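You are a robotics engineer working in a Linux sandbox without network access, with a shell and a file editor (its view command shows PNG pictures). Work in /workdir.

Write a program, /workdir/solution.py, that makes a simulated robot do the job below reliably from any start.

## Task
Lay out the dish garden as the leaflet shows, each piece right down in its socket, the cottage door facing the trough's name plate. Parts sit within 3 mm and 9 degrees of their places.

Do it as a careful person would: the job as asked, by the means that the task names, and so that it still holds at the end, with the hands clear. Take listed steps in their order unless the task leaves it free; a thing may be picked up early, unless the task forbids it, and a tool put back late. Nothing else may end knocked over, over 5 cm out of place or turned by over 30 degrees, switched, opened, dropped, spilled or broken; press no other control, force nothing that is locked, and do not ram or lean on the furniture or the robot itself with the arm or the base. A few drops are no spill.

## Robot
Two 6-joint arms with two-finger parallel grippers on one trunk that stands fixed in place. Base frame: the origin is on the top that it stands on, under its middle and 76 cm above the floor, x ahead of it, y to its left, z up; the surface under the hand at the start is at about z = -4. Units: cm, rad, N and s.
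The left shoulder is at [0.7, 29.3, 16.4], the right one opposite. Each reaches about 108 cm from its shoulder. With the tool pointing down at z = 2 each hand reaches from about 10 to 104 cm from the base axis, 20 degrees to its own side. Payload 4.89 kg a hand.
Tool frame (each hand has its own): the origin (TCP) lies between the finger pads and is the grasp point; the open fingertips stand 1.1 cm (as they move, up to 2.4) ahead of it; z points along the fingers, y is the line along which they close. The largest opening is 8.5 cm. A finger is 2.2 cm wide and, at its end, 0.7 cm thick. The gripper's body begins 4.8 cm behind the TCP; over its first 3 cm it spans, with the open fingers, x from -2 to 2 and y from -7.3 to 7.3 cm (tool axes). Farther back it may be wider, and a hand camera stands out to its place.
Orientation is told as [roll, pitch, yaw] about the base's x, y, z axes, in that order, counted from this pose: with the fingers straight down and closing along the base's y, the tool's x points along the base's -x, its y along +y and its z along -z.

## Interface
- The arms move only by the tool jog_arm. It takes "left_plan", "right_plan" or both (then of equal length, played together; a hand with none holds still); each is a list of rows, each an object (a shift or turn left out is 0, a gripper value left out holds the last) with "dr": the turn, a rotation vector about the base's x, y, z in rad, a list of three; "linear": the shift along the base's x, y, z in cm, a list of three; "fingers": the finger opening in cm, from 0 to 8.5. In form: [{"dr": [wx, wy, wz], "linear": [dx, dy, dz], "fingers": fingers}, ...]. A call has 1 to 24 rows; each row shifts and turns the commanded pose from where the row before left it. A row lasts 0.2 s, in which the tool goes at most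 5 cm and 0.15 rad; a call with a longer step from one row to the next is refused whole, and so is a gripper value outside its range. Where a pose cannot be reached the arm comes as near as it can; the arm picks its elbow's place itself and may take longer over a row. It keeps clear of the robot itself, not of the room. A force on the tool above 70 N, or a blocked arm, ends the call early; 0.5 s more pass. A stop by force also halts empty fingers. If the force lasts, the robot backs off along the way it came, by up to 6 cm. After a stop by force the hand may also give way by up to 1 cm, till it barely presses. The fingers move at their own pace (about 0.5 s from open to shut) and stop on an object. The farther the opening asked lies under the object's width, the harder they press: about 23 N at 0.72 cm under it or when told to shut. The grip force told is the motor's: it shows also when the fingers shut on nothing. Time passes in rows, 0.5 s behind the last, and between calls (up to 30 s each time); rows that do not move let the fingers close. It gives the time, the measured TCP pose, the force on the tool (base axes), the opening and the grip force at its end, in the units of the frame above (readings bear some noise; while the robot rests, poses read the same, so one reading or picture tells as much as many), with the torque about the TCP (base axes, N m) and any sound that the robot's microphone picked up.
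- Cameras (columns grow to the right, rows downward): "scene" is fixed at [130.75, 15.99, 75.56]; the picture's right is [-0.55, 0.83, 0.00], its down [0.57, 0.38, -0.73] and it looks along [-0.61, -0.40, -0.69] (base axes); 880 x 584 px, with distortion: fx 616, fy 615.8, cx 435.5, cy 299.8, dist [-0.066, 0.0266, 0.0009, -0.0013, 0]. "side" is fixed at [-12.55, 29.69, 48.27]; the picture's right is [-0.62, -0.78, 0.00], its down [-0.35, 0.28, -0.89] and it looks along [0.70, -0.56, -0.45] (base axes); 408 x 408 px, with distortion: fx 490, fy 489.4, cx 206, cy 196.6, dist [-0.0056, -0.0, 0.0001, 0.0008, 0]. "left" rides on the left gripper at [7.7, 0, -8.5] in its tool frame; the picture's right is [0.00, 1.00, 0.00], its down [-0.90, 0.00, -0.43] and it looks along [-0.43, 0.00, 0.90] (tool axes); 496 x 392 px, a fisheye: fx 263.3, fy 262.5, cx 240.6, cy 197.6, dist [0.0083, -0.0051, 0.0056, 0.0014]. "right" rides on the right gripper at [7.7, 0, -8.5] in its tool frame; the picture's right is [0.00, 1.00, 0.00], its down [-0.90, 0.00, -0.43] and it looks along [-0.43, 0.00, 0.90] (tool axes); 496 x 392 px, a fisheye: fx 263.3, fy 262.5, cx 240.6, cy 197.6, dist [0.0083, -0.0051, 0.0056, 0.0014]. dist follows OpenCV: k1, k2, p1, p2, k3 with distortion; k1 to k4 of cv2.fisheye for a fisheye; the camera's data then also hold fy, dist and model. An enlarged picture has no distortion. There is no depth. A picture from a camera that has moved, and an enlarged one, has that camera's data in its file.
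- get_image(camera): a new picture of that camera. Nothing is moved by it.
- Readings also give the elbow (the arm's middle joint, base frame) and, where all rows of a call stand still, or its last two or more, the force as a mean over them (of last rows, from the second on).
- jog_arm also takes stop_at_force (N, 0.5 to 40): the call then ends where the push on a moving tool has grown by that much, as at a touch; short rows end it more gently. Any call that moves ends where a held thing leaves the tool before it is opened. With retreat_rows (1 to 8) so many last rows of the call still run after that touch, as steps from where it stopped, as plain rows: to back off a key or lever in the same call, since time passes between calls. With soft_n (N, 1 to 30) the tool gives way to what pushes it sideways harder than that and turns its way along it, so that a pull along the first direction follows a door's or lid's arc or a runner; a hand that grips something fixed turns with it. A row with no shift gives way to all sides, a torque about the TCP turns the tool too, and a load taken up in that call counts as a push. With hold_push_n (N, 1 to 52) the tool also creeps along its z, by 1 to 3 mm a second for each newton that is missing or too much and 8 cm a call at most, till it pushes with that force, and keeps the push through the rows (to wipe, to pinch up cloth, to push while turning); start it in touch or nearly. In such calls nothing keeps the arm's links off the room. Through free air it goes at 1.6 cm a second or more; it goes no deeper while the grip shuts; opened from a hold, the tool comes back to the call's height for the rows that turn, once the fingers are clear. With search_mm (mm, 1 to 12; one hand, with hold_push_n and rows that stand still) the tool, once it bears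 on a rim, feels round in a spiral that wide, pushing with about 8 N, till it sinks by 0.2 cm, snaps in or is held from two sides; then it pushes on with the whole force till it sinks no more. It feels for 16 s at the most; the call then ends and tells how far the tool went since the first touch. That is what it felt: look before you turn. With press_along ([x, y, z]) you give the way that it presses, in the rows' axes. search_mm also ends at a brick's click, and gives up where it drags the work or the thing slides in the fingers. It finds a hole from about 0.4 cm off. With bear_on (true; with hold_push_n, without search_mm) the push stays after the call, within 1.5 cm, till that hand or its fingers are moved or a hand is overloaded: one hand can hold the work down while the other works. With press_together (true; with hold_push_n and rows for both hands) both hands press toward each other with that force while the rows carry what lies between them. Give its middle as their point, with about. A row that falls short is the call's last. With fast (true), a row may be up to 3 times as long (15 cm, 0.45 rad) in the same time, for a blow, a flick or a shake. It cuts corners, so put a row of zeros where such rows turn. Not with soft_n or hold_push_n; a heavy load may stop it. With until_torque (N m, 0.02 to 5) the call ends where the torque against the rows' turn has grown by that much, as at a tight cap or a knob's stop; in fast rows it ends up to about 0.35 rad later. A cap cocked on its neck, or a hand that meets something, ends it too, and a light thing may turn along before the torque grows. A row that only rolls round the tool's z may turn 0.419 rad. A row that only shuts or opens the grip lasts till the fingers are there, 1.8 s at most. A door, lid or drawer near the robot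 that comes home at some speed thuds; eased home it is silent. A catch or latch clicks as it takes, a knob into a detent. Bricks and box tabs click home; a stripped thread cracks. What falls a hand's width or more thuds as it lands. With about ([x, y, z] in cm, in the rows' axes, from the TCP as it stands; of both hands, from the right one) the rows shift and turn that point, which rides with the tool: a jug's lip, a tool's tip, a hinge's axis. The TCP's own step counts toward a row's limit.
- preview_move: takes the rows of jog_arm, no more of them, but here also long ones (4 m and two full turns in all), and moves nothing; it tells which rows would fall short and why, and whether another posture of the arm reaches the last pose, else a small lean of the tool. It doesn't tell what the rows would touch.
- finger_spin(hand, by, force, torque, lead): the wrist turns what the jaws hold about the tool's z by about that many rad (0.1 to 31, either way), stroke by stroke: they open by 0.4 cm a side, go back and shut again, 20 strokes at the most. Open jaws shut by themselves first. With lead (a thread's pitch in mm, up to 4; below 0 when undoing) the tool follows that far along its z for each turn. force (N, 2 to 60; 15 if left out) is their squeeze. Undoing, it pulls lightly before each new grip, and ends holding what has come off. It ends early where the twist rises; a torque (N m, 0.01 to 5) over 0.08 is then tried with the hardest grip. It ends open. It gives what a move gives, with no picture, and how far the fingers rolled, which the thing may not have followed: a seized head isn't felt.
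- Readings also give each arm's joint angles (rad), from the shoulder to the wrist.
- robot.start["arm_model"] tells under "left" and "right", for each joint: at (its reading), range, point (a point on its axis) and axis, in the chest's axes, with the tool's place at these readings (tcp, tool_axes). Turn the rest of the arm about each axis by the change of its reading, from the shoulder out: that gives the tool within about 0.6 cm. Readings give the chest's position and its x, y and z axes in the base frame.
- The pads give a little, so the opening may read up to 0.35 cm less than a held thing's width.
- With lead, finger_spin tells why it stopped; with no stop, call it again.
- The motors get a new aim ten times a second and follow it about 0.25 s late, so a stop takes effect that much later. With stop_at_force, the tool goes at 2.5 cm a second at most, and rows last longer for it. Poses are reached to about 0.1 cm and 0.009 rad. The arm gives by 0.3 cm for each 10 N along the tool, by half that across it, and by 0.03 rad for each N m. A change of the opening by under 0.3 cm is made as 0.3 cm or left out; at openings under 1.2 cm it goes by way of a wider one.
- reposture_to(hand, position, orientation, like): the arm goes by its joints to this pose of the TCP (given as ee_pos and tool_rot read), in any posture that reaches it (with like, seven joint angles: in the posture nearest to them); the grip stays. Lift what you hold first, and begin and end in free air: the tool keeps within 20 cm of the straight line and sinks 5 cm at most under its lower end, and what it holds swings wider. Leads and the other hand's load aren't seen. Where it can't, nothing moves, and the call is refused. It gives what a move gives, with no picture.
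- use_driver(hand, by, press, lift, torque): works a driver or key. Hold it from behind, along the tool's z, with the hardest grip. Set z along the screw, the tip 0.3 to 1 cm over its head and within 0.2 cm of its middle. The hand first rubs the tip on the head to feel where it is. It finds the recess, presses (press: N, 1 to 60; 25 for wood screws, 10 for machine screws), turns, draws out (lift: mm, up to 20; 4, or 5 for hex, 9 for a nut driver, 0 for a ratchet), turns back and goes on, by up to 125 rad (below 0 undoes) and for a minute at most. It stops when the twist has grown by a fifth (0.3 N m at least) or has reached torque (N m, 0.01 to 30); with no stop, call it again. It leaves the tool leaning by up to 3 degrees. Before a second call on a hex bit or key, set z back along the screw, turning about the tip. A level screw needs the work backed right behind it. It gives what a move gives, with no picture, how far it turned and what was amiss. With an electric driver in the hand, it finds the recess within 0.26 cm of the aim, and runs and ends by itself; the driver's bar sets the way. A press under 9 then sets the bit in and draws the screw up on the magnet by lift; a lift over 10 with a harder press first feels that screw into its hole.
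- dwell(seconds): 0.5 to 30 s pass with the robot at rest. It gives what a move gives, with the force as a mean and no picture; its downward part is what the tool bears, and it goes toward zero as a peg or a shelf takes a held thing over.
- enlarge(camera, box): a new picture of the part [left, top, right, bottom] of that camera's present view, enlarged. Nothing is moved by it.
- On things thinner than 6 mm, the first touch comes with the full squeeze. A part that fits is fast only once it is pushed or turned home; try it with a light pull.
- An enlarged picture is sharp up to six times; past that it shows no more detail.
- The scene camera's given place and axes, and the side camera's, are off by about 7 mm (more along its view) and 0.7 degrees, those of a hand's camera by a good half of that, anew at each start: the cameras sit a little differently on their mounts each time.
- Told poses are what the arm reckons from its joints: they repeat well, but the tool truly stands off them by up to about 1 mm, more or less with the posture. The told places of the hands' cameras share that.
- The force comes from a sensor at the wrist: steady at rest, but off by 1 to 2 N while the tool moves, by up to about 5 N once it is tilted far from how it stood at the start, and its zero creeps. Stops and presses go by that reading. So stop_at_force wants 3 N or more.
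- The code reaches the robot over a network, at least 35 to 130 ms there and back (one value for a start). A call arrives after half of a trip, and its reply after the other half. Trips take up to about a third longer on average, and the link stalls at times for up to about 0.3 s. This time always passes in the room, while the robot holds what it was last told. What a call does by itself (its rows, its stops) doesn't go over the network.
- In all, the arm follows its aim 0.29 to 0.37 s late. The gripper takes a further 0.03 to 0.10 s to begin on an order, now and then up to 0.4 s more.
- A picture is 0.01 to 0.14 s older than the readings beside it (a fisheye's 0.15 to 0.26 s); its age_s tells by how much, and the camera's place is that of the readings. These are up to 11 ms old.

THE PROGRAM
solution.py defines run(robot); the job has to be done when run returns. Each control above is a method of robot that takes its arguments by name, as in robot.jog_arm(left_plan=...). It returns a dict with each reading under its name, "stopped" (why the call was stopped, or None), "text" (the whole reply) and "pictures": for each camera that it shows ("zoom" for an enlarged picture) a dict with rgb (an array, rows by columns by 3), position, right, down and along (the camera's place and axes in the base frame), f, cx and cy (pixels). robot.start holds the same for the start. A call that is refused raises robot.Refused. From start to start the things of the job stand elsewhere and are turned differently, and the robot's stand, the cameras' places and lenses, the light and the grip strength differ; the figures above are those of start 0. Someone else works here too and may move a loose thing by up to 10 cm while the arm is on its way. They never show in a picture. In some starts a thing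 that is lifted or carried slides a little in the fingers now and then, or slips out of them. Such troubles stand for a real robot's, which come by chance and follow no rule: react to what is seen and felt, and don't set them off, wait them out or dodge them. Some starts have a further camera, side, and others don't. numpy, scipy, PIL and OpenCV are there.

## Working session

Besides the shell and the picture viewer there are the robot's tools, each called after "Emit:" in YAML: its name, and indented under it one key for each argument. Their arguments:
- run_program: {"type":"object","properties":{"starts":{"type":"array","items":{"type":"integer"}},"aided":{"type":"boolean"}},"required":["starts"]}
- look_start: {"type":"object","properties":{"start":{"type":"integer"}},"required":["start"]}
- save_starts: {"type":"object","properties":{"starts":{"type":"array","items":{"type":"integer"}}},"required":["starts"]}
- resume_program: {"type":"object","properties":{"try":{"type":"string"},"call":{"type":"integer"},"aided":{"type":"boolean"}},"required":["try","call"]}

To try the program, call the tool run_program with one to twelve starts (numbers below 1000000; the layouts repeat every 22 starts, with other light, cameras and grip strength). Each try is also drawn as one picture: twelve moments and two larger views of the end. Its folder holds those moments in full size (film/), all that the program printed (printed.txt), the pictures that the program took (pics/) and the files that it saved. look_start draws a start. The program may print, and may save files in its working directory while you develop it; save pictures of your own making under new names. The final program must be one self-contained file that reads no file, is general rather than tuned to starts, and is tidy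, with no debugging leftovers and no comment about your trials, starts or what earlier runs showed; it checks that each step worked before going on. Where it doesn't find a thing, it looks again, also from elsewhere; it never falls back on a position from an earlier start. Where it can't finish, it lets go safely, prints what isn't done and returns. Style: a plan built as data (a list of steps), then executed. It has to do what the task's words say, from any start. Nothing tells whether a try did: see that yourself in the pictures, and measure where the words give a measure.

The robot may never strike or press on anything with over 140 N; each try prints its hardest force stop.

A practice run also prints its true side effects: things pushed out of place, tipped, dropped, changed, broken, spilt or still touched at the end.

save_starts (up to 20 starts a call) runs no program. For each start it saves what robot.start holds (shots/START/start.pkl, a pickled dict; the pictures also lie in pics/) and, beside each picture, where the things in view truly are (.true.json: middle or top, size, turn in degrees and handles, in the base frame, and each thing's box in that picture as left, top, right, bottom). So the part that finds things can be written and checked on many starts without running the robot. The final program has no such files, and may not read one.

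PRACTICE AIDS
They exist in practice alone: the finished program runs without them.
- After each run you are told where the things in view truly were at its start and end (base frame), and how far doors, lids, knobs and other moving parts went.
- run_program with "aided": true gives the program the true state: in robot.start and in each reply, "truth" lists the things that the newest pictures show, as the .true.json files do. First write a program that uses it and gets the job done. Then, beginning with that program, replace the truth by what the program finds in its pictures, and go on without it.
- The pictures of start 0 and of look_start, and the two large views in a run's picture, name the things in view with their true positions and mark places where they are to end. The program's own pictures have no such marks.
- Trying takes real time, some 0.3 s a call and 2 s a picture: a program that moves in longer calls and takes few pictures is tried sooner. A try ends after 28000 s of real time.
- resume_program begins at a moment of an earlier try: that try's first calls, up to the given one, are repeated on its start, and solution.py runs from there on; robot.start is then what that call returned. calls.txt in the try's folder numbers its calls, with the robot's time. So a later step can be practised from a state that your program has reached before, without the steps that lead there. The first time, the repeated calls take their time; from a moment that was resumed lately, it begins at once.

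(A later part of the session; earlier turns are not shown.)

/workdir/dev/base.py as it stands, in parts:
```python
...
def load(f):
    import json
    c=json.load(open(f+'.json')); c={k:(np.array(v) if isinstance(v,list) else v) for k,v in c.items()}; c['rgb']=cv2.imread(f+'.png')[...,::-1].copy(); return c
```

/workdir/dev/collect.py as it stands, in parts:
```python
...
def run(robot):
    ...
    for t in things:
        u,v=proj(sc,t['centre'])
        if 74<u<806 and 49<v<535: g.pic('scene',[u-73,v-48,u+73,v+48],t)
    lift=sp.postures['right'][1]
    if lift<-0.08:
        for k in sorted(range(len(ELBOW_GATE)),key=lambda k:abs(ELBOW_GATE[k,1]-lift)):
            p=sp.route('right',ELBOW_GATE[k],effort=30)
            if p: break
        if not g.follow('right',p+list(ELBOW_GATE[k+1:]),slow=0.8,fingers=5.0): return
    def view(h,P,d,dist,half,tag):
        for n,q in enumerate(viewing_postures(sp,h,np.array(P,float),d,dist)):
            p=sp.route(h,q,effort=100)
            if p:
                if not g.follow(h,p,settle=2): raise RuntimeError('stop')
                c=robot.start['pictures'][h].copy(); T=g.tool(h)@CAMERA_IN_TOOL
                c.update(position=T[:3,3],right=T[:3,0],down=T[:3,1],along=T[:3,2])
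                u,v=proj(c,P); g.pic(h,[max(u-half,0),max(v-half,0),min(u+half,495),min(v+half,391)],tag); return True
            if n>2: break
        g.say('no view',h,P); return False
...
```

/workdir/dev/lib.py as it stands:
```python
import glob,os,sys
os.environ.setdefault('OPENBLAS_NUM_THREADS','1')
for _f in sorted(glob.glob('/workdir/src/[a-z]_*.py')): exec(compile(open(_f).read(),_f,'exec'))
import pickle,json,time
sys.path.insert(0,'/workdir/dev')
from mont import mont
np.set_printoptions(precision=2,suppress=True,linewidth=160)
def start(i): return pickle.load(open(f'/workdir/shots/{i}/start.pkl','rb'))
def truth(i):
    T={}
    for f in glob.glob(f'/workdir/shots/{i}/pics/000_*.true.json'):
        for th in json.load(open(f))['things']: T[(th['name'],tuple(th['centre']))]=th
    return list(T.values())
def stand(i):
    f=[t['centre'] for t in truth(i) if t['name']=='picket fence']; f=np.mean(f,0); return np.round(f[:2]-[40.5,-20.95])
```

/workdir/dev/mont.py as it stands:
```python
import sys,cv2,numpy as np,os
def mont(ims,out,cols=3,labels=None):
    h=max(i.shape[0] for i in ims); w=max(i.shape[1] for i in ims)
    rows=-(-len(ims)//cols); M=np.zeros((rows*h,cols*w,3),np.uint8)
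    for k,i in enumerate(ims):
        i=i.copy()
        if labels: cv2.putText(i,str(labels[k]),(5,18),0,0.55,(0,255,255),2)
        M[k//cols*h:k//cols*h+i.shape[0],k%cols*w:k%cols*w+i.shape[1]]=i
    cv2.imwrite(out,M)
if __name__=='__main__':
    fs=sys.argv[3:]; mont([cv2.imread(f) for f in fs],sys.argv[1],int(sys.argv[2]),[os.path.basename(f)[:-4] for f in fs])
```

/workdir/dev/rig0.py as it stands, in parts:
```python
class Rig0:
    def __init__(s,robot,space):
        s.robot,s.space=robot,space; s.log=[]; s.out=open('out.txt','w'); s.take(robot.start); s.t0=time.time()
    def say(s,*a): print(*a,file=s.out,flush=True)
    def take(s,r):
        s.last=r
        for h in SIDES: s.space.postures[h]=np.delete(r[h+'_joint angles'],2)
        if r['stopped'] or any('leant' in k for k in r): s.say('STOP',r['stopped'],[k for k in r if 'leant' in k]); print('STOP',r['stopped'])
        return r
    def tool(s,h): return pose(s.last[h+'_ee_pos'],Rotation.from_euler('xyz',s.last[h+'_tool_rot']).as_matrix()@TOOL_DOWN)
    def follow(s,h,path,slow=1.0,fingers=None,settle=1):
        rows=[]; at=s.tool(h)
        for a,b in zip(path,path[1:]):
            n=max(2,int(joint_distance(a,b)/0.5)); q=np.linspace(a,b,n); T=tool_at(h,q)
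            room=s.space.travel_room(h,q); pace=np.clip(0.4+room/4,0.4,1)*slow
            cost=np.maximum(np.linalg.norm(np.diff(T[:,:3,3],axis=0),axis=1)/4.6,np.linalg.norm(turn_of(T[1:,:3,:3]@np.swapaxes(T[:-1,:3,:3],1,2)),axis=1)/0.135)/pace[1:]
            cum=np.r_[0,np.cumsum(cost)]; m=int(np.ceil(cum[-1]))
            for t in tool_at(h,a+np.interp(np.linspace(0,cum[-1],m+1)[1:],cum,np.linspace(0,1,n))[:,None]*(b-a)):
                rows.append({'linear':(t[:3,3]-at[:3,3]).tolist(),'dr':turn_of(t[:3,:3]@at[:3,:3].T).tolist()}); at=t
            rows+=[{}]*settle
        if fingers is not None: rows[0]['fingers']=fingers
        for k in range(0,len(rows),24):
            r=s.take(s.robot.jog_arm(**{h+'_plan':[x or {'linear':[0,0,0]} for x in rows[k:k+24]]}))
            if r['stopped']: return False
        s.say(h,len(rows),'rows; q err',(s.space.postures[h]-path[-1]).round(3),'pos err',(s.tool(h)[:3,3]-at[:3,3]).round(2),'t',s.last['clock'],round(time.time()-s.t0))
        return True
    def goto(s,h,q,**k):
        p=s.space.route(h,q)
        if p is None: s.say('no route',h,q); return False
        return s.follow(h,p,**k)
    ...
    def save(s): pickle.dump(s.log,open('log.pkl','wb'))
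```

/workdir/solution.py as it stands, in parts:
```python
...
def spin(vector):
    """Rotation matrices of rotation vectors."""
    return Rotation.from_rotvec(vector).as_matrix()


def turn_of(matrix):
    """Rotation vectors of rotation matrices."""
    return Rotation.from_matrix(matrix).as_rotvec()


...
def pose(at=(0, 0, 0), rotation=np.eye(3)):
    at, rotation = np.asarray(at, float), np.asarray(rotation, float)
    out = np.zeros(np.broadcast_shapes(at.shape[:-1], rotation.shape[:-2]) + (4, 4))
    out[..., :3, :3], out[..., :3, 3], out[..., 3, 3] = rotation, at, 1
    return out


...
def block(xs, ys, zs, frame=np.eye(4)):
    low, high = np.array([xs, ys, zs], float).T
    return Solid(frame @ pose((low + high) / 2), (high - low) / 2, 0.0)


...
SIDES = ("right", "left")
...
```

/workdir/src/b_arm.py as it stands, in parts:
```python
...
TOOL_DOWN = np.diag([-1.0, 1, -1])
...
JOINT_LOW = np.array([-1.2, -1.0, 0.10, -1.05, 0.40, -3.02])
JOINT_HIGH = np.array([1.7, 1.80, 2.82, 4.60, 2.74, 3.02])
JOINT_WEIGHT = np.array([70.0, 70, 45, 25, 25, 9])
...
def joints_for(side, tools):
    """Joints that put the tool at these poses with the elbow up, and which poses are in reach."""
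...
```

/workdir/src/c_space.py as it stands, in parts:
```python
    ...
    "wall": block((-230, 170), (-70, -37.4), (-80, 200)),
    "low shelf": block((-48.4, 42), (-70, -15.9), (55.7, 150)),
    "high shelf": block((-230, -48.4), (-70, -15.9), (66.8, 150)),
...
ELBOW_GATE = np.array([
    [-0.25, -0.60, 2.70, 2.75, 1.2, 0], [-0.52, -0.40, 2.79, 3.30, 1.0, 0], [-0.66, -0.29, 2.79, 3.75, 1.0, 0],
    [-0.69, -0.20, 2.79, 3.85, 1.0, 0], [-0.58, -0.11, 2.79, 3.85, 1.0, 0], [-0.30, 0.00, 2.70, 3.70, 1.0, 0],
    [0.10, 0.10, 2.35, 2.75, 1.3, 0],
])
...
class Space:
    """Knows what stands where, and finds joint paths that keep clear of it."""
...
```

View /workdir/v/a.png

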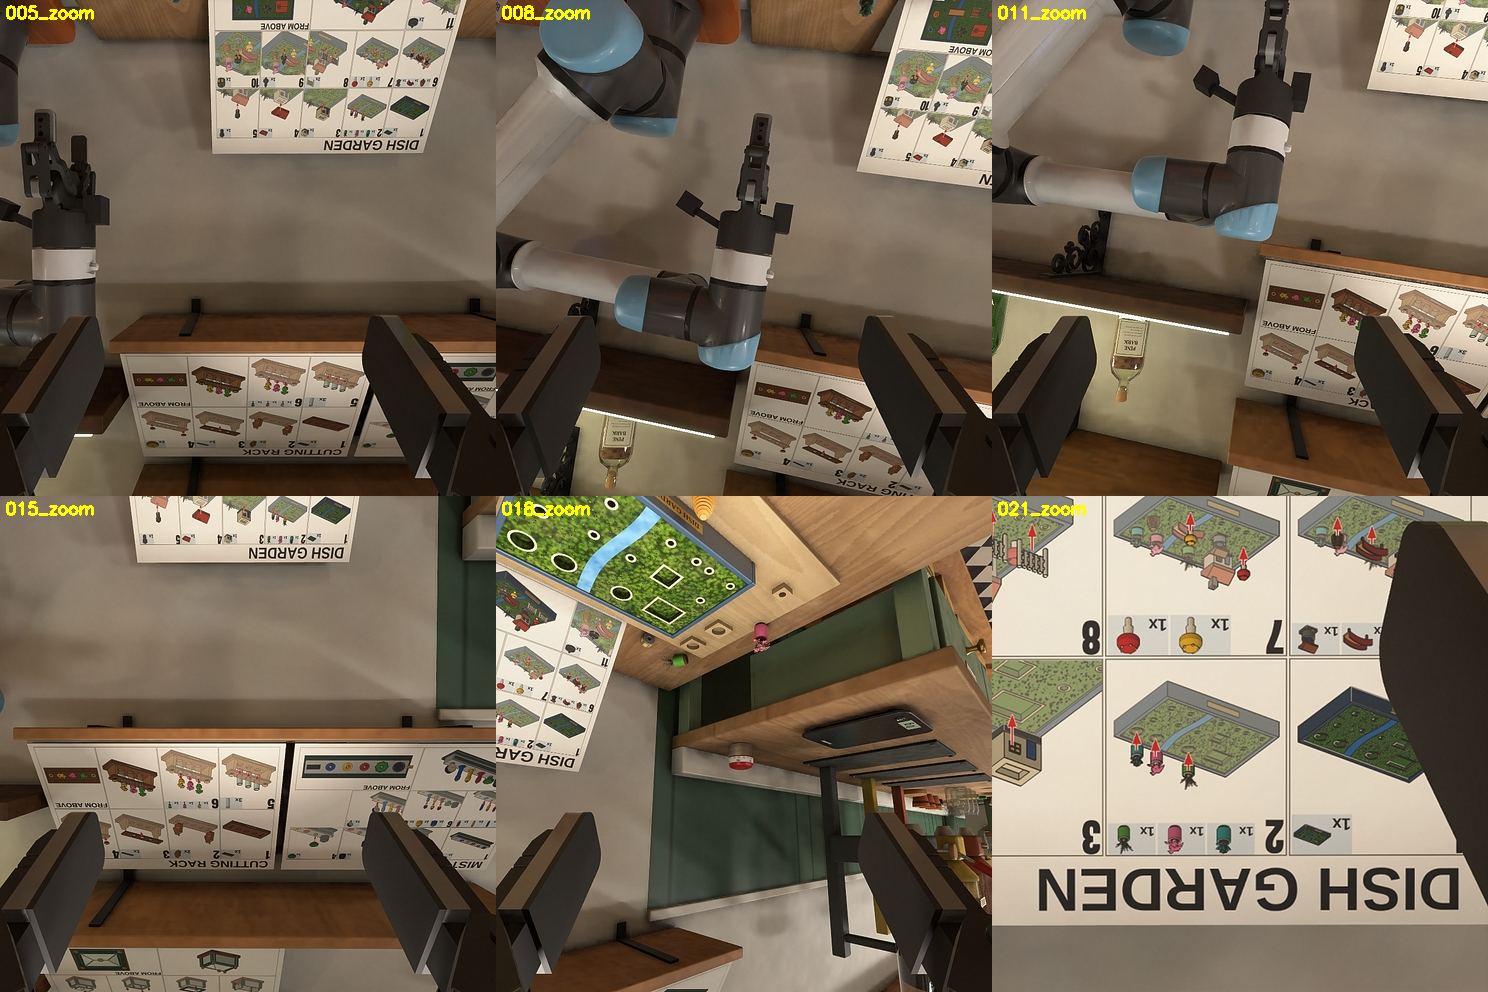

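```bash
cd /workdir; python3 - <<'E'
import re
p='src/b_arm.py'; s=open(p).read()
s=s.replace("[1.7, 1.80, 2.82, 4.60","[1.7, 1.80, 2.768, 4.60"); open(p,'w').write(s)
p='src/c_space.py'; s=open(p).read()
s=s.replace("""    [-0.25, -0.60, 2.70, 2.75, 1.2, 0], [-0.52, -0.40, 2.79, 3.30, 1.0, 0], [-0.66, -0.29, 2.79, 3.75, 1.0, 0],
    [-0.69, -0.20, 2.79, 3.85, 1.0, 0], [-0.58, -0.11, 2.79, 3.85, 1.0, 0], [-0.30, 0.00, 2.70, 3.70, 1.0, 0],
    [0.10, 0.10, 2.35, 2.75, 1.3, 0],""","""    [-0.25, -0.60, 2.70, 2.75, 1.2, 0], [-0.52, -0.40, 2.76, 3.30, 1.0, 0], [-0.63, -0.29, 2.76, 3.75, 1.0, 0],
    [-0.65, -0.20, 2.76, 3.85, 1.0, 0], [-0.56, -0.11, 2.76, 3.85, 1.0, 0], [-0.30, 0.00, 2.70, 3.70, 1.0, 0],
    [0.15, 0.08, 2.35, 2.75, 1.3, 0],""")
s=s.replace('"low shelf": block((-48.4, 42), (-70, -15.9), (55.7, 150))','"low shelf": block((-49.0, 42), (-70, -15.7), (55.3, 150))')
open(p,'w').write(s)
p='dev/rig0.py'; s=open(p).read()
s=s.replace("if r['stopped'] or any('leant' in k for k in r): s.say('STOP',r['stopped'],[k for k in r if 'leant' in k]); print('STOP',r['stopped'])",
"s.odd=[(k,r[k]) for k in r if 'leant' in k or 'out of reach' in k]\n        if r['stopped'] or s.odd: s.say('STOP',r['stopped'],s.odd,s.space.postures); print('STOP',r['stopped'])")
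s=s.replace("if r['stopped']: return False","if r['stopped'] or s.odd: return False")
open(p,'w').write(s)
E
cat > dev/p1.py <<'E'
import time,pickle
def run(robot):
    sp=Space(pose([79.4,-18.9,0])); g=Rig0(robot,sp)
    g.goto('left',joints_for('left',pose([45,40,22],spin(-.5*Z)@TOOL_DOWN))[0][0])
    if not g.follow('right',[sp.postures['right']]+list(ELBOW_GATE[:4]),slow=0.6): return
    mid=ELBOW_GATE[3]
    for sgn in (-1,1):
        for k in range(1,14):
            q=mid+[sgn*0.02*k,0,0,0,0,0]
            ok=g.follow('right',[sp.postures['right'],q],slow=0.3)
            g.say(q[0],sp.postures['right'],g.last['right_force'])
            if not ok: break
        g.follow('right',[sp.postures['right'],mid],slow=0.3)
    g.follow('right',[sp.postures['right']]+list(ELBOW_GATE[4:]),slow=0.6)
E
cat src/[a-c]_*.py dev/rig0.py dev/p1.py > solution.py
```

```text
(no output)
```

Emit:
run_program:
  starts: [0]

```text
start 0: the program ran to its end; ended at 49 s after 26 calls; force stops 0; side effects: none; picture: runs/011_start0/film.png
truly, at the start (base frame, cm): cottage middle [48.5, -31.8, -0.7], turned -180.0 degrees; cottage roof middle [61.2, -14.4, -1.1], turned -57.0 degrees; cottage chimney middle [35.3, -23.7, -1.1], turned -9.0 degrees; plug fern middle [102.7, -40.3, -2.5], turned -37.0 degrees; garden toadstool middle [63.3, -4.7, -0.7], turned 103.0 degrees; picket fence middle [40.5, -24.5, -0.8], turned -180.0 degrees; wishing well middle [50.1, -0.9, -1.3], turned -122.0 degrees; plug nerve plant middle [105.8, -18.6, -0.3], turned 171.0 degrees; lantern post middle [53.8, -23.0, -0.6], turned -140.0 degrees; picket fence middle [40.5, -17.4, -0.8], turned 180.0 degrees; garden bridge middle [60.8, -28.3, -0.9], turned 23.0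 degrees; lantern firebox middle [94.2, -37.9, -2.9], turned -175.0 degrees; garden toadstool middle [22.4, -23.9, -1.9], turned 147.0 degrees; plug echeveria middle [41.1, -38.5, -1.4], turned -36.0 degrees; lantern roof middle [23.5, -10.3, -2.9], turned 147.0 degrees; straw beehive middle [81.7, -7.0, -0.8], turned -170.0 degrees
truly, at the end (base frame, cm): cottage middle [48.5, -31.8, -0.7], turned -180.0 degrees; cottage roof middle [61.2, -14.4, -1.1], turned -57.0 degrees; cottage chimney middle [35.3, -23.7, -1.1], turned -9.0 degrees; plug fern middle [102.7, -40.3, -2.5], turned -37.0 degrees; garden toadstool middle [63.3, -4.7, -0.7], turned 103.0 degrees; picket fence middle [40.5, -24.5, -0.8], turned -180.0 degrees; wishing well middle [50.1, -0.9, -1.3], turned -122.0 degrees; plug nerve plant middle [105.8, -18.6, -0.3], turned 171.0 degrees; lantern post middle [53.8, -23.0, -0.6], turned -140.0 degrees; picket fence middle [40.5, -17.4, -0.8], turned 180.0 degrees; garden bridge middle [60.8, -28.3, -0.9], turned 23.0 degrees; lantern firebox middle [94.2, -37.9, -2.9], turned -175.0 degrees; garden toadstool middle [22.4, -23.9, -1.9], turned 147.0 degrees; plug echeveria middle [41.1, -38.5, -1.4], turned -36.0 degrees; lantern roof middle [23.5, -10.3, -2.9], turned 147.0 degrees; straw beehive middle [81.7, -7.0, -0.8], turned -170.0 degrees
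STOP stopped in row 3 (right hand): the arm was blocked (forearm on something outside); the commanded pose is now the measured one
STOP stopped in row 3 (right hand): the arm was blocked (forearm on something outside); the commanded pose is now the measured one
STOP None
```

```bash
cd /workdir; cat runs/011_start0/out.txt | cut -c1-260
```

```text
left 10 rows; q err [ 0.001  0.003 -0.003 -0.002  0.002  0.   ] pos err [ 0.   -0.01 -0.07] t 2.7 4
right 27 rows; q err [ 0.001 -0.002 -0.001 -0.007  0.004 -0.003] pos err [ 0.01 -0.05  0.01] t 9.5 16
right 3 rows; q err [-0.002  0.005  0.003  0.012 -0.002  0.007] pos err [-0.06  0.01 -0.02] t 10.8 18
-0.67 [-0.672 -0.195  2.763  3.862  0.998  0.007] [2.0, 0.6, -0.5]
right 3 rows; q err [ 0.001  0.003 -0.002 -0.002 -0.002 -0.003] pos err [0.13 0.02 0.04] t 12.1 20
-0.6900000000000001 [-6.890e-01 -1.970e-01  2.758e+00  3.848e+00  9.980e-01 -3.000e-03] [1.5, 0.4, 0.5]
right 3 rows; q err [-0.002 -0.011  0.001 -0.017  0.     0.   ] pos err [-0.08 -0.01 -0.02] t 13.4 22
-0.71 [-0.712 -0.211  2.761  3.833  1.     0.   ] [1.8, 0.2, 0.7]
right 3 rows; q err [-0.001 -0.001 -0.001 -0.002 -0.002 -0.003] pos err [ 0.03 -0.02 -0.  ] t 14.7 25
-0.73 [-7.310e-01 -2.010e-01  2.759e+00  3.848e+00  9.980e-01 -3.000e-03] [2.4, 1.3, 0.1]
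right 3 rows; q err [ 0.01   0.001 -0.001  0.004  0.016  0.003] pos err [-0.01  0.03 -0.  ] t 16.0 28
-0.75 [-7.400e-01 -1.990e-01  2.759e+00  3.854e+00  1.016e+00  3.000e-03] [1.7, 0.8, -0.1]
right 3 rows; q err [-0.008 -0.004  0.001 -0.005 -0.014 -0.007] pos err [-0.   -0.03  0.01] t 17.3 30
-0.77 [-0.778 -0.204  2.761  3.845  0.986 -0.007] [1.3, 0.1, 0.3]
right 3 rows; q err [ 0.005 -0.001 -0.001  0.002  0.007  0.002] pos err [-0.    0.05  0.01] t 18.6 32
-0.79 [-7.850e-01 -2.010e-01  2.759e+00  3.852e+00  1.007e+00  2.000e-03] [1.6, 1.0, 0.3]
STOP stopped in row 3 (right hand): the arm was blocked (forearm on something outside); the commanded pose is now the measured one [('the right forearm leant on something, up to 64 N', '')] {'right': array([-0.74 , -0.192,  2.763,  3.871,  1.056,  0.026]), 'le
-0.81 [-0.74  -0.192  2.763  3.871  1.056  0.026] [1.6, -0.5, 0.2]
right 11 rows; q err [-0.003  0.012  0.003  0.021 -0.005  0.002] pos err [ 0.    0.02 -0.07] t 23.4 41
right 3 rows; q err [ 0.002 -0.008 -0.001 -0.012  0.004  0.   ] pos err [-0.03  0.01  0.04] t 24.7 43
-0.63 [-0.628 -0.208  2.759  3.838  1.004  0.   ] [1.9, -1.2, 0.4]
right 3 rows; q err [-0.001 -0.009 -0.001 -0.012  0.    -0.002] pos err [-0.05 -0.02  0.03] t 26.0 46
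-0.61 [-6.110e-01 -2.090e-01  2.759e+00  3.838e+00  1.000e+00 -2.000e-03] [0.9, 0.2, -0.6]
right 3 rows; q err [ 0.002 -0.006 -0.001 -0.01   0.004  0.   ] pos err [-0.01 -0.01  0.03] t 27.3 48
-0.5900000000000001 [-0.588 -0.206  2.759  3.84   1.004  0.   ] [2.5, -0.3, 0.0]
right 3 rows; q err [-0.004  0.012  0.001  0.016 -0.009  0.005] pos err [ 0.09 -0.   -0.08] t 28.6 50
-0.5700000000000001 [-0.574 -0.188  2.761  3.866  0.991  0.005] [2.0, -0.4, 0.5]
right 3 rows; q err [-0.002 -0.008 -0.001 -0.009 -0.003 -0.002] pos err [-0.05  0.01  0.08] t 29.9 52
-0.55 [-5.520e-01 -2.080e-01  2.759e+00  3.841e+00  9.970e-01 -2.000e-03] [1.6, -0.4, -0.1]
right 3 rows; q err [ 0.005  0.001 -0.001  0.002  0.007  0.002] pos err [-0.02  0.03 -0.03] t 31.2 56
-0.53 [-5.250e-01 -1.990e-01  2.759e+00  3.852e+00  1.007e+00  2.000e-03] [1.4, -0.2, 0.4]
right 3 rows; q err [ 0.007 -0.001 -0.002  0.     0.012  0.003] pos err [ 0.03 -0.    0.02] t 32.5 58
-0.51 [-5.030e-01 -2.010e-01  2.758e+00  3.850e+00  1.012e+00  3.000e-03] [1.3, -1.1, 0.6]
right 3 rows; q err [-0.002 -0.002 -0.001 -0.003 -0.003 -0.002] pos err [0.   0.01 0.04] t 33.8 60
-0.49 [-4.920e-01 -2.020e-01  2.759e+00  3.847e+00  9.970e-01 -2.000e-03] [1.7, -0.4, 0.7]
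right 3 rows; q err [-0.006  0.001  0.001  0.    -0.01  -0.005] pos err [ 0.01 -0.06 -0.07] t 35.1 62
-0.47000000000000003 [-0.476 -0.199  2.761  3.85   0.99  -0.005] [2.0, 0.3, 0.1]
right 3 rows; q err [-0.002 -0.002 -0.001 -0.005 -0.007 -0.003] pos err [0.01 0.06 0.05] t 36.4 65
-0.45 [-4.520e-01 -2.020e-01  2.759e+00  3.845e+00  9.930e-01 -3.000e-03] [1.1, -0.7, 1.2]
STOP stopped in row 3 (right hand): the arm was blocked (forearm on something outside); the commanded pose is now the measured one [('the right forearm leant on something, up to 75 N', '')] {'right': array([-4.420e-01, -2.040e-01,  2.759e+00,  3.848e+00,  1.00
        2.000e-03]), 'left': array([-0.297, -0.255,  2.119,  1.861,  1.573, -0.796])}
-0.43000000000000005 [-4.420e-01 -2.040e-01  2.759e+00  3.848e+00  1.005e+00  2.000e-03] [1.6, -0.4, 1.1]
STOP None [('the right forearm leant on something, up to 57 N', '')] {'right': array([-0.653, -0.201,  2.761,  3.848,  0.997,  0.   ]), 'left': array([-0.297, -0.255,  2.119,  1.861,  1.573, -0.796])}
right 29 rows; q err [ 0.002 -0.001  0.001  0.002  0.006  0.   ] pos err [-0.01 -0.02  0.02] t 49.2 88
```

```bash
cd /workdir; python3 - <<'E'
p='dev/rig0.py'; s=open(p).read()
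s=s.replace("s.take(robot.start); s.t0=time.time()","s.take(robot.start); s.t0=time.time(); s.aim={h:s.tool(h) for h in SIDES}")
s=s.replace("rows=[]; at=s.tool(h)","rows=[]; at=s.aim[h]")
s=s.replace("if r['stopped'] or s.odd: return False","if r['stopped'] or s.odd: s.aim[h]=s.tool(h); return False\n        s.aim[h]=at")
s=s.replace("'t',s.last['clock']","'rot err',turn_of(s.tool(h)[:3,:3]@at[:3,:3].T).round(3),'t',s.last['clock']")
open(p,'w').write(s)
p='dev/collect.py'; s=open(p).read()
s=s.replace("if not g.follow('right',p+list(ELBOW_GATE[k+1:]),slow=0.8,fingers=5.0): return","if not g.follow('right',p+list(ELBOW_GATE[k+1:]),slow=0.8,fingers=5.0): g.save(); return")
s=s.replace("if not g.follow(h,p,settle=2): raise RuntimeError('stop')","if not g.follow(h,p,settle=2):\n                    if g.last['stopped']: raise RuntimeError('stop')\n                    return False")
open(p,'w').write(s)
E
(cat src/[a-c]_*.py; echo "import time,pickle"; cat dev/rig0.py dev/collect.py) > solution.py
```

```text
(no output)
```

Emit:
run_program:
  starts: [0,17,3,21,14,5]
  aided: true

```text
start 0: the program ran to its end; ended at 169 s after 109 calls; force stops 0; side effects: none; picture: runs/012_start0/film.png
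truly, at the start (base frame, cm): cottage middle [48.5, -31.8, -0.7], turned -180.0 degrees; cottage roof middle [61.2, -14.4, -1.1], turned -57.0 degrees; cottage chimney middle [35.3, -23.7, -1.1], turned -9.0 degrees; plug fern middle [102.7, -40.3, -2.5], turned -37.0 degrees; garden toadstool middle [63.3, -4.7, -0.7], turned 103.0 degrees; picket fence middle [40.5, -24.5, -0.8], turned -180.0 degrees; wishing well middle [50.1, -0.9, -1.3], turned -122.0 degrees; plug nerve plant middle [105.8, -18.6, -0.3], turned 171.0 degrees; lantern post middle [53.8, -23.0, -0.6], turned -140.0 degrees; picket fence middle [40.5, -17.4, -0.8], turned 180.0 degrees; garden bridge middle [60.8, -28.3, -0.9], turned 23.0 degrees; lantern firebox middle [94.2, -37.9, -2.9], turned -175.0 degrees; garden toadstool middle [22.4, -23.9, -1.9], turned 147.0 degrees; plug echeveria middle [41.1, -38.5, -1.4], turned -36.0 degrees; lantern roof middle [23.5, -10.3, -2.9], turned 147.0 degrees; straw beehive middle [81.7, -7.0, -0.8], turned -170.0 degrees
truly, at the end (base frame, cm): cottage middle [48.5, -31.8, -0.7], turned -180.0 degrees; cottage roof middle [61.2, -14.4, -1.1], turned -57.0 degrees; cottage chimney middle [35.3, -23.7, -1.1], turned -9.0 degrees; plug fern middle [102.7, -40.3, -2.5], turned -37.0 degrees; garden toadstool middle [63.3, -4.7, -0.7], turned 103.0 degrees; picket fence middle [40.5, -24.5, -0.8], turned -180.0 degrees; wishing well middle [50.1, -0.9, -1.3], turned -122.0 degrees; plug nerve plant middle [105.8, -18.6, -0.3], turned 171.0 degrees; lantern post middle [53.8, -23.0, -0.6], turned -140.0 degrees; picket fence middle [40.5, -17.4, -0.8], turned 180.0 degrees; garden bridge middle [60.8, -28.3, -0.9], turned 23.0 degrees; lantern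 firebox middle [94.2, -37.9, -2.9], turned -175.0 degrees; garden toadstool middle [22.4, -23.9, -1.9], turned 147.0 degrees; plug echeveria middle [41.1, -38.5, -1.4], turned -36.0 degrees; lantern roof middle [23.5, -10.3, -2.9], turned 147.0 degrees; straw beehive middle [81.7, -7.0, -0.8], turned -170.0 degrees

start 17: the program ran to its end; ended at 177 s after 110 calls; force stops 0; side effects: none; picture: runs/012_start17/film.png
truly, at the start (base frame, cm): cottage middle [43.5, -31.8, -0.7], turned -180.0 degrees; cottage roof middle [33.1, -37.1, -2.1], turned -116.0 degrees; cottage chimney middle [18.9, -15.8, -2.3], turned -123.0 degrees; plug fern middle [92.1, -4.8, 0.1], turned 169.0 degrees; garden toadstool middle [37.2, -13.5, -0.7], turned 128.0 degrees; picket fence middle [35.5, -24.5, -0.8], turned -180.0 degrees; wishing well middle [28.3, -41.7, -2.7], turned 7.0 degrees; plug nerve plant middle [93.2, -27.2, -0.3], turned -91.0 degrees; lantern post middle [36.1, -5.9, -0.6], turned 125.0 degrees; picket fence middle [35.5, -17.4, -0.8], turned -180.0 degrees; garden bridge middle [30.6, -20.4, -0.9], turned -1.0 degrees; lantern firebox middle [72.2, -6.1, -1.6], turned 147.0 degrees; garden toadstool middle [42.6, -4.8, -0.7], turned 120.0 degrees; plug echeveria middle [54.1, -22.0, -0.2], turned -121.0 degrees; lantern roof middle [22.6, -22.7, -2.1], turned 158.0 degrees; straw beehive middle [100.6, -16.7, -0.8], turned -63.0 degrees
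truly, at the end (base frame, cm): cottage middle [43.5, -31.8, -0.7], turned -180.0 degrees; cottage roof middle [33.1, -37.1, -2.1], turned -116.0 degrees; cottage chimney middle [18.9, -15.8, -2.3], turned -123.0 degrees; plug fern middle [92.1, -4.8, 0.1], turned 169.0 degrees; garden toadstool middle [37.2, -13.5, -0.7], turned 128.0 degrees; picket fence middle [35.5, -24.5, -0.8], turned -180.0 degrees; wishing well middle [28.3, -41.7, -2.7], turned 7.0 degrees; plug nerve plant middle [93.2, -27.2, -0.3], turned -91.0 degrees; lantern post middle [36.1, -5.9, -0.6], turned 125.0 degrees; picket fence middle [35.5, -17.4, -0.8], turned -180.0 degrees; garden bridge middle [30.6, -20.4, -0.9], turned -1.0 degrees; lantern firebox middle [72.2, -6.1, -1.6], turned 147.0 degrees; garden toadstool middle [42.6, -4.8, -0.7], turned 120.0 degrees; plug echeveria middle [54.1, -22.0, -0.2], turned -121.0 degrees; lantern roof middle [22.6, -22.7, -2.1], turned 158.0 degrees; straw beehive middle [100.6, -16.7, -0.8], turned -63.0 degrees

start 3: the program ran to its end; ended at 176 s after 109 calls; force stops 0; side effects: none; picture: runs/012_start3/film.png
truly, at the start (base frame, cm): cottage middle [43.5, -36.8, -0.7], turned -180.0 degrees; cottage roof middle [40.5, -6.3, -2.2], turned 180.0 degrees; cottage chimney middle [24.2, -44.4, -2.3], turned -58.0 degrees; plug fern middle [104.4, -32.6, -1.1], turned 112.0 degrees; garden toadstool middle [21.0, -27.4, -1.9], turned -160.0 degrees; picket fence middle [35.5, -29.5, -0.8], turned -180.0 degrees; wishing well middle [56.3, -34.1, -0.1], turned -146.0 degrees; plug nerve plant middle [101.2, -4.5, -2.6], turned -9.0 degrees; lantern post middle [50.9, -21.3, -0.6], turned -66.0 degrees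; picket fence middle [35.5, -22.4, -0.8], turned -180.0 degrees; garden bridge middle [24.4, -9.7, -2.1], turned 45.0 degrees; lantern firebox middle [69.5, -11.6, -1.6], turned 149.0 degrees; garden toadstool middle [41.9, -31.1, -0.7], turned 23.0 degrees; plug echeveria middle [21.5, -15.2, -1.4], turned 109.0 degrees; lantern roof middle [34.7, -42.7, -2.9], turned 8.0 degrees; straw beehive middle [95.8, -24.4, -0.8], turned 90.0 degrees
truly, at the end (base frame, cm): cottage middle [43.5, -36.8, -0.7], turned -180.0 degrees; cottage roof middle [40.5, -6.3, -2.2], turned 180.0 degrees; cottage chimney middle [24.2, -44.4, -2.3], turned -58.0 degrees; plug fern middle [104.4, -32.6, -1.1], turned 112.0 degrees; garden toadstool middle [21.0, -27.4, -1.9], turned -160.0 degrees; picket fence middle [35.5, -29.5, -0.8], turned -180.0 degrees; wishing well middle [56.3, -34.1, -0.1], turned -146.0 degrees; plug nerve plant middle [101.2, -4.5, -2.6], turned -9.0 degrees; lantern post middle [50.9, -21.3, -0.6], turned -66.0 degrees; picket fence middle [35.5, -22.4, -0.8], turned -180.0 degrees; garden bridge middle [24.4, -9.7, -2.1], turned 45.0 degrees; lantern firebox middle [69.5, -11.6, -1.6], turned 149.0 degrees; garden toadstool middle [41.9, -31.1, -0.7], turned 23.0 degrees; plug echeveria middle [21.5, -15.2, -1.4], turned 109.0 degrees; lantern roof middle [34.7, -42.7, -2.9], turned 8.0 degrees; straw beehive middle [95.8, -24.4, -0.8], turned 90.0 degrees

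start 21: the program ran to its end; ended at 171 s after 109 calls; force stops 0; side effects: none; picture: runs/012_start21/film.png
truly, at the start (base frame, cm): cottage middle [34.9, -44.9, -1.9], turned 83.0 degrees; cottage roof middle [43.7, -35.8, -1.1], turned 172.0 degrees; cottage chimney middle [40.0, -20.8, -1.1], turned -105.0 degrees; plug fern middle [88.6, -4.0, -2.6], turned 169.0 degrees; garden toadstool middle [19.0, -13.4, -1.9], turned -157.0 degrees; picket fence middle [35.5, -29.5, -0.8], turned -180.0 degrees; wishing well middle [48.4, -14.2, -0.1], turned 64.0 degrees; plug nerve plant middle [102.7, -31.5, -1.5], turned -101.0 degrees; lantern post middle [17.9, -29.2, -3.0], turned 149.0 degrees; picket fence middle [35.5, -22.4, -0.8], turned -180.0 degrees; garden bridge middle [38.0, -9.1, -1.5], turned 93.0 degrees; lantern firebox middle [95.8, -41.6, -2.8], turned 38.0 degrees; garden toadstool middle [55.4, -21.9, -0.7], turned -145.0 degrees; plug echeveria middle [24.4, -45.3, -2.6], turned 163.0 degrees; lantern roof middle [24.0, -7.1, -2.2], turned -164.0 degrees; straw beehive middle [96.2, -26.8, -0.8], turned -167.0 degrees
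truly, at the end (base frame, cm): cottage middle [34.9, -44.9, -1.9], turned 83.0 degrees; cottage roof middle [43.7, -35.8, -1.1], turned 172.0 degrees; cottage chimney middle [40.0, -20.8, -1.1], turned -105.0 degrees; plug fern middle [88.6, -4.0, -2.6], turned 169.0 degrees; garden toadstool middle [19.0, -13.4, -1.9], turned -157.0 degrees; picket fence middle [35.5, -29.5, -0.8], turned -180.0 degrees; wishing well middle [48.4, -14.2, -0.1], turned 64.0 degrees; plug nerve plant middle [102.7, -31.5, -1.5], turned -101.0 degrees; lantern post middle [17.9, -29.2, -3.0], turned 149.0 degrees; picket fence middle [35.5, -22.4, -0.8], turned -180.0 degrees; garden bridge middle [38.0, -9.1, -1.5], turned 93.0 degrees; lantern firebox middle [95.8, -41.6, -2.8], turned 38.0 degrees; garden toadstool middle [55.4, -21.9, -0.7], turned -145.0 degrees; plug echeveria middle [24.4, -45.3, -2.6], turned 163.0 degrees; lantern roof middle [24.0, -7.1, -2.2], turned -164.0 degrees; straw beehive middle [96.2, -26.8, -0.8], turned -167.0 degrees

start 14: the program ran to its end; ended at 174 s after 110 calls; force stops 0; side effects: none; picture: runs/012_start14/film.png
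truly, at the start (base frame, cm): cottage middle [39.7, -39.4, -2.2], turned 12.0 degrees; cottage roof middle [59.0, -26.0, -1.1], turned 43.0 degrees; cottage chimney middle [43.6, -5.5, -1.1], turned 93.0 degrees; plug fern middle [96.3, -40.6, -1.1], turned -152.0 degrees; garden toadstool middle [67.8, -4.9, -0.7], turned 139.0 degrees; picket fence middle [40.5, -24.5, -0.8], turned -180.0 degrees; wishing well middle [48.2, -5.3, -0.1], turned 43.0 degrees; plug nerve plant middle [106.1, -20.0, -0.3], turned 82.0 degrees; lantern post middle [32.5, -19.1, -0.6], turned 178.0 degrees; picket fence middle [40.5, -17.4, -0.8], turned -180.0 degrees; garden bridge middle [48.4, -23.2, -0.9], turned -137.0 degrees; lantern firebox middle [105.1, -27.1, -1.6], turned 142.0 degrees; garden toadstool middle [27.2, -25.5, -1.9], turned -147.0 degrees; plug echeveria middle [30.9, -37.8, -1.4], turned -15.0 degrees; lantern roof middle [55.0, -5.5, -1.7], turned 144.0 degrees; straw beehive middle [87.2, 3.9, -2.8], turned -54.0 degrees
truly, at the end (base frame, cm): cottage middle [39.7, -39.4, -2.2], turned 12.0 degrees; cottage roof middle [59.0, -26.0, -1.1], turned 43.0 degrees; cottage chimney middle [43.6, -5.5, -1.1], turned 93.0 degrees; plug fern middle [96.3, -40.6, -1.1], turned -152.0 degrees; garden toadstool middle [67.8, -4.9, -0.7], turned 139.0 degrees; picket fence middle [40.5, -24.5, -0.8], turned -180.0 degrees; wishing well middle [48.2, -5.3, -0.1], turned 43.0 degrees; plug nerve plant middle [106.1, -20.0, -0.3], turned 82.0 degrees; lantern post middle [32.5, -19.1, -0.6], turned 178.0 degrees; picket fence middle [40.5, -17.4, -0.8], turned -180.0 degrees; garden bridge middle [48.4, -23.2, -0.9], turned -137.0 degrees; lantern firebox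 middle [105.1, -27.1, -1.6], turned 142.0 degrees; garden toadstool middle [27.2, -25.5, -1.9], turned -147.0 degrees; plug echeveria middle [30.9, -37.8, -1.4], turned -15.0 degrees; lantern roof middle [55.0, -5.5, -1.7], turned 144.0 degrees; straw beehive middle [87.2, 3.9, -2.8], turned -54.0 degrees

start 5: the program ran to its end; ended at 164 s after 108 calls; force stops 0; side effects: none; picture: runs/012_start5/film.png
truly, at the start (base frame, cm): cottage middle [43.5, -36.8, -0.7], turned -180.0 degrees; cottage roof middle [52.4, -36.1, -1.1], turned 169.0 degrees; cottage chimney middle [46.1, -25.1, -1.1], turned -31.0 degrees; plug fern middle [100.6, -36.7, 0.1], turned -85.0 degrees; garden toadstool middle [22.1, -33.4, -1.9], turned 79.0 degrees; picket fence middle [35.5, -29.5, -0.8], turned -180.0 degrees; wishing well middle [25.8, -9.1, -0.1], turned -161.0 degrees; plug nerve plant middle [91.4, -46.7, -1.5], turned 0.0 degrees; lantern post middle [37.6, -3.3, -3.0], turned -12.0 degrees; picket fence middle [35.5, -22.4, -0.8], turned 180.0 degrees; garden bridge middle [52.3, -18.6, -0.9], turned -154.0 degrees; lantern firebox middle [70.2, -5.6, -2.9], turned 0.0 degrees; garden toadstool middle [17.9, -27.1, -1.9], turned -149.0 degrees; plug echeveria middle [33.8, -44.3, -1.4], turned -34.0 degrees; lantern roof middle [43.4, -7.2, -2.2], turned 28.0 degrees; straw beehive middle [90.3, -38.6, -0.8], turned -53.0 degrees
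truly, at the end (base frame, cm): cottage middle [43.5, -36.8, -0.7], turned -180.0 degrees; cottage roof middle [52.4, -36.1, -1.1], turned 169.0 degrees; cottage chimney middle [46.1, -25.1, -1.1], turned -31.0 degrees; plug fern middle [100.6, -36.7, 0.1], turned -85.0 degrees; garden toadstool middle [22.1, -33.4, -1.9], turned 79.0 degrees; picket fence middle [35.5, -29.5, -0.8], turned -180.0 degrees; wishing well middle [25.8, -9.1, -0.1], turned -161.0 degrees; plug nerve plant middle [91.4, -46.7, -1.5], turned 0.0 degrees; lantern post middle [37.6, -3.3, -3.0], turned -12.0 degrees; picket fence middle [35.5, -22.4, -0.8], turned 180.0 degrees; garden bridge middle [52.3, -18.6, -0.9], turned -154.0 degrees; lantern firebox middle [70.2, -5.6, -2.9], turned 0.0 degrees; garden toadstool middle [17.9, -27.1, -1.9], turned -149.0 degrees; plug echeveria middle [33.8, -44.3, -1.4], turned -34.0 degrees; lantern roof middle [43.4, -7.2, -2.2], turned 28.0 degrees; straw beehive middle [90.3, -38.6, -0.8], turned -53.0 degrees
```

```bash
cd /workdir; cat runs/012_start0/out.txt | cut -c1-200; grep -h -A1 "STOP\|no view\|no route" runs/012_start*/out.txt | cut -c1-300
```

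```text
left 10 rows; q err [-0.003  0.    -0.001 -0.002 -0.004  0.003] pos err [-0.03  0.   -0.03] rot err [-0.004  0.002  0.006] t 2.7 6
right 46 rows; q err [ 0.002 -0.001  0.001  0.002  0.006 -0.002] pos err [-0.01 -0.06  0.  ] rot err [-0.005 -0.004  0.002] t 15.8 71
right 33 rows; q err [-0.003  0.     0.002 -0.    -0.004 -0.006] pos err [-0.02 -0.06 -0.04] rot err [ 0.001 -0.002  0.003] t 23.8 86
right 35 rows; q err [-0.002 -0.002  0.005  0.003 -0.003 -0.003] pos err [-0.02 -0.06 -0.01] rot err [0.003 0.    0.002] t 32.4 104
right 15 rows; q err [-0.001 -0.002  0.003  0.001 -0.004 -0.002] pos err [-0.   -0.07 -0.02] rot err [ 0.003  0.001 -0.   ] t 36.2 114
right 38 rows; q err [-0.001 -0.001  0.    -0.004  0.001  0.004] pos err [-0.02 -0.07 -0.02] rot err [ 0.001  0.    -0.003] t 45.4 134
right 13 rows; q err [-0.     0.001  0.003  0.003  0.002  0.001] pos err [-0.01 -0.11 -0.02] rot err [ 0.    -0.003 -0.003] t 48.8 141
right 17 rows; q err [ 0.001 -0.001  0.003  0.003  0.004 -0.003] pos err [-0.05 -0.04  0.04] rot err [-0.004 -0.001  0.   ] t 53.0 151
right 30 rows; q err [-0.001 -0.007  0.011  0.009 -0.005 -0.002] pos err [-0.04 -0.08  0.04] rot err [ 0.004 -0.003  0.002] t 60.5 165
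right 38 rows; q err [-0.001 -0.005  0.007  0.003 -0.002 -0.002] pos err [-0.02 -0.08  0.03] rot err [-0.001  0.003  0.002] t 69.6 182
right 24 rows; q err [-0.002 -0.003  0.001 -0.003 -0.004 -0.   ] pos err [-0.   -0.08  0.14] rot err [0.004 0.001 0.002] t 75.2 192
right 18 rows; q err [-0.001 -0.002 -0.001 -0.006  0.     0.   ] pos err [-0.   -0.09  0.07] rot err [-0.001  0.003 -0.003] t 79.7 201
right 14 rows; q err [ 0.001  0.    -0.001 -0.002  0.003 -0.001] pos err [ 0.03 -0.05  0.09] rot err [-0.004  0.002 -0.   ] t 83.3 208
right 14 rows; q err [-0.    -0.003  0.004  0.005 -0.004 -0.005] pos err [ 0.01 -0.02  0.04] rot err [0.004 0.    0.003] t 86.9 216
right 9 rows; q err [ 0.    -0.001 -0.    -0.001 -0.     0.002] pos err [ 0.01 -0.05  0.09] rot err [ 0.001  0.001 -0.002] t 89.7 223
left 24 rows; q err [ 0.    -0.001  0.006  0.01  -0.001  0.003] pos err [-0.01 -0.04 -0.08] rot err [-0.002 -0.003  0.002] t 95.2 232
left 6 rows; q err [-0.001  0.     0.002  0.004  0.     0.006] pos err [-0.02 -0.03 -0.01] rot err [-0.001  0.002  0.003] t 97.2 239
left 12 rows; q err [-0.002  0.001 -0.004 -0.006 -0.003  0.002] pos err [-0.01 -0.    0.03] rot err [0.    0.005 0.002] t 100.4 246
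left 15 rows; q err [-0.001 -0.003  0.006  0.005 -0.002  0.   ] pos err [-0.07 -0.03 -0.01] rot err [-0.001 -0.001 -0.   ] t 104.3 254
left 18 rows; q err [ 0.001 -0.002  0.002  0.002  0.001 -0.001] pos err [-0.05 -0.03  0.  ] rot err [ 0.001 -0.002 -0.002] t 108.7 262
left 5 rows; q err [ 0.001 -0.001  0.001  0.002  0.001 -0.001] pos err [-0.07 -0.04  0.01] rot err [ 0.001 -0.002 -0.002] t 110.5 268
left 13 rows; q err [ 0.001  0.    -0.002 -0.     0.004  0.   ] pos err [-0.01 -0.05 -0.  ] rot err [ 0.002 -0.001 -0.001] t 113.9 274
left 13 rows; q err [ 0.     0.003 -0.005 -0.003 -0.001  0.004] pos err [-0.02 -0.08  0.02] rot err [-0.001  0.002  0.005] t 117.3 281
left 7 rows; q err [ 0.001  0.002 -0.003 -0.002 -0.004 -0.001] pos err [-0.03 -0.04 -0.02] rot err [-0.003  0.004  0.002] t 119.6 287
left 12 rows; q err [-0.    -0.001  0.001 -0.    -0.003 -0.   ] pos err [-0.01 -0.01  0.03] rot err [-0.002  0.003  0.001] t 122.8 295
left 6 rows; q err [-0.    -0.001 -0.001 -0.005  0.001  0.001] pos err [-0.05 -0.    0.02] rot err [0.002 0.003 0.   ] t 124.8 300
left 6 rows; q err [ 0.    -0.    -0.002 -0.005  0.     0.002] pos err [-0.03 -0.02  0.02] rot err [0.002 0.003 0.001] t 126.8 306
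left 4 rows; q err [ 0.001 -0.001 -0.004 -0.005  0.001  0.004] pos err [-0.03 -0.05 -0.01] rot err [0.002 0.003 0.   ] t 128.4 310
left 5 rows; q err [ 0.001  0.001  0.     0.004 -0.001  0.001] pos err [-0.01 -0.05 -0.05] rot err [-0.002  0.    -0.   ] t 130.2 314
left 15 rows; q err [ 0.001  0.001 -0.002 -0.002 -0.001  0.002] pos err [-0.06 -0.03 -0.02] rot err [0.001 0.003 0.001] t 134.1 322
left 11 rows; q err [ 0.001 -0.001  0.002  0.003 -0.002  0.001] pos err [-0.07 -0.01 -0.01] rot err [-0.002  0.001 -0.   ] t 137.1 328
left 30 rows; q err [-0.001 -0.001  0.002 -0.    -0.004 -0.   ] pos err [-0.02  0.02 -0.  ] rot err [-0.001  0.003 -0.002] t 144.6 343
left 7 rows; q err [ 0.001  0.001  0.001 -0.     0.     0.005] pos err [-0.04  0.   -0.05] rot err [-0.001  0.004  0.002] t 146.8 348
left 9 rows; q err [-0.    -0.003  0.001 -0.006  0.    -0.003] pos err [-0.02 -0.01  0.02] rot err [ 0.002  0.002 -0.003] t 149.5 355
left 4 rows; q err [-0.001 -0.002 -0.001 -0.005 -0.    -0.002] pos err [-0.02 -0.02  0.01] rot err [ 0.002  0.002 -0.001] t 151.1 360
left 4 rows; q err [ 0.001 -0.001  0.    -0.004  0.002 -0.001] pos err [-0.04 -0.03  0.  ] rot err [0.001 0.001 0.   ] t 152.7 366
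left 9 rows; q err [0.001 0.001 0.001 0.001 0.002 0.002] pos err [-0.05 -0.    0.  ] rot err [0.001 0.001 0.002] t 155.3 373
left 6 rows; q err [ 0.001 -0.002  0.002  0.003  0.002  0.003] pos err [-0.06  0.02 -0.01] rot err [0.    0.    0.003] t 157.3 379
left 10 rows; q err [ 0.    -0.     0.003  0.006  0.001  0.003] pos err [-0.06  0.02 -0.08] rot err [-0.    -0.001  0.002] t 160.1 385
left 8 rows; q err [ 0.002 -0.001  0.003  0.007  0.005  0.009] pos err [-0.04  0.01 -0.04] rot err [0.001 0.001 0.006] t 162.5 392
left 5 rows; q err [ 0.001 -0.003  0.004  0.006  0.005  0.008] pos err [-0.06 -0.   -0.01] rot err [0.001 0.001 0.006] t 164.3 397
left 7 rows; q err [ 0.    -0.002  0.002 -0.     0.003 -0.001] pos err [-0.08  0.01 -0.  ] rot err [ 0.002 -0.002 -0.002] t 166.6 402
left 5 rows; q err [ 0.    -0.001  0.     0.     0.004 -0.002] pos err [-0.03  0.   -0.02] rot err [ 0.002 -0.003 -0.002] t 168.4 406
```

```bash
cd /workdir; cat >> dev/lib.py <<'E'
def logs(runs=(0,17,3,21,14,5),tag='012'):
    out=[]
    for i in runs:
        for e in pickle.load(open(f'/workdir/runs/{tag}_start{i}/log.pkl','rb')): e['start']=i; out.append(e)
    return out
E
cat > dev/show.py <<'E'
from lib import *
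L=logs()
name=sys.argv[1]; cams=sys.argv[2].split(','); size=int(sys.argv[3]) if len(sys.argv)>3 else 360
ims=[];lab=[]
for k,e in enumerate(L):
    t=e['tag']
    if e['cam'] in cams and ((isinstance(t,dict) and name==t['name']) or t==name):
        im=e['pic']['rgb'][...,::-1]
        if e['cam']=='scene': im=im[110:470,260:620]
        ims.append(cv2.resize(im,(size,size),interpolation=cv2.INTER_AREA)); lab.append(f"{k} s{e['start']} {e['cam']}")
n=int(sys.argv[4]) if len(sys.argv)>4 else 12
mont(ims[:n],'/workdir/v/a.png',4,lab)
E
python3 dev/show.py trough left,right 400 8; python3 -c "
import pickle;L=pickle.load(open('runs/012_start0/log.pkl','rb'));print(L[5]['tag']);print({k:v for k,v in L[22]['pic'].items() if k!='rgb'})"
```

```text
{'name': 'cottage chimney', 'centre': [35.3, -23.7, -1.1], 'size': [1.4, 1.4, 3.4], 'yaw': -9.0, 'tilt': 0, 'foot_top_z': [-2.8, 0.6]}
{'position': array([61.17, -8.81, 24.28]), 'right': array([ 0.0041,  0.7053, -0.7089]), 'down': array([0.4886, 0.6171, 0.6168]), 'along': array([ 0.8725, -0.3488, -0.342 ]), 'f': 315.8, 'cx': 56.0, 'cy': 438.8, 'age_s': 0.205}
```

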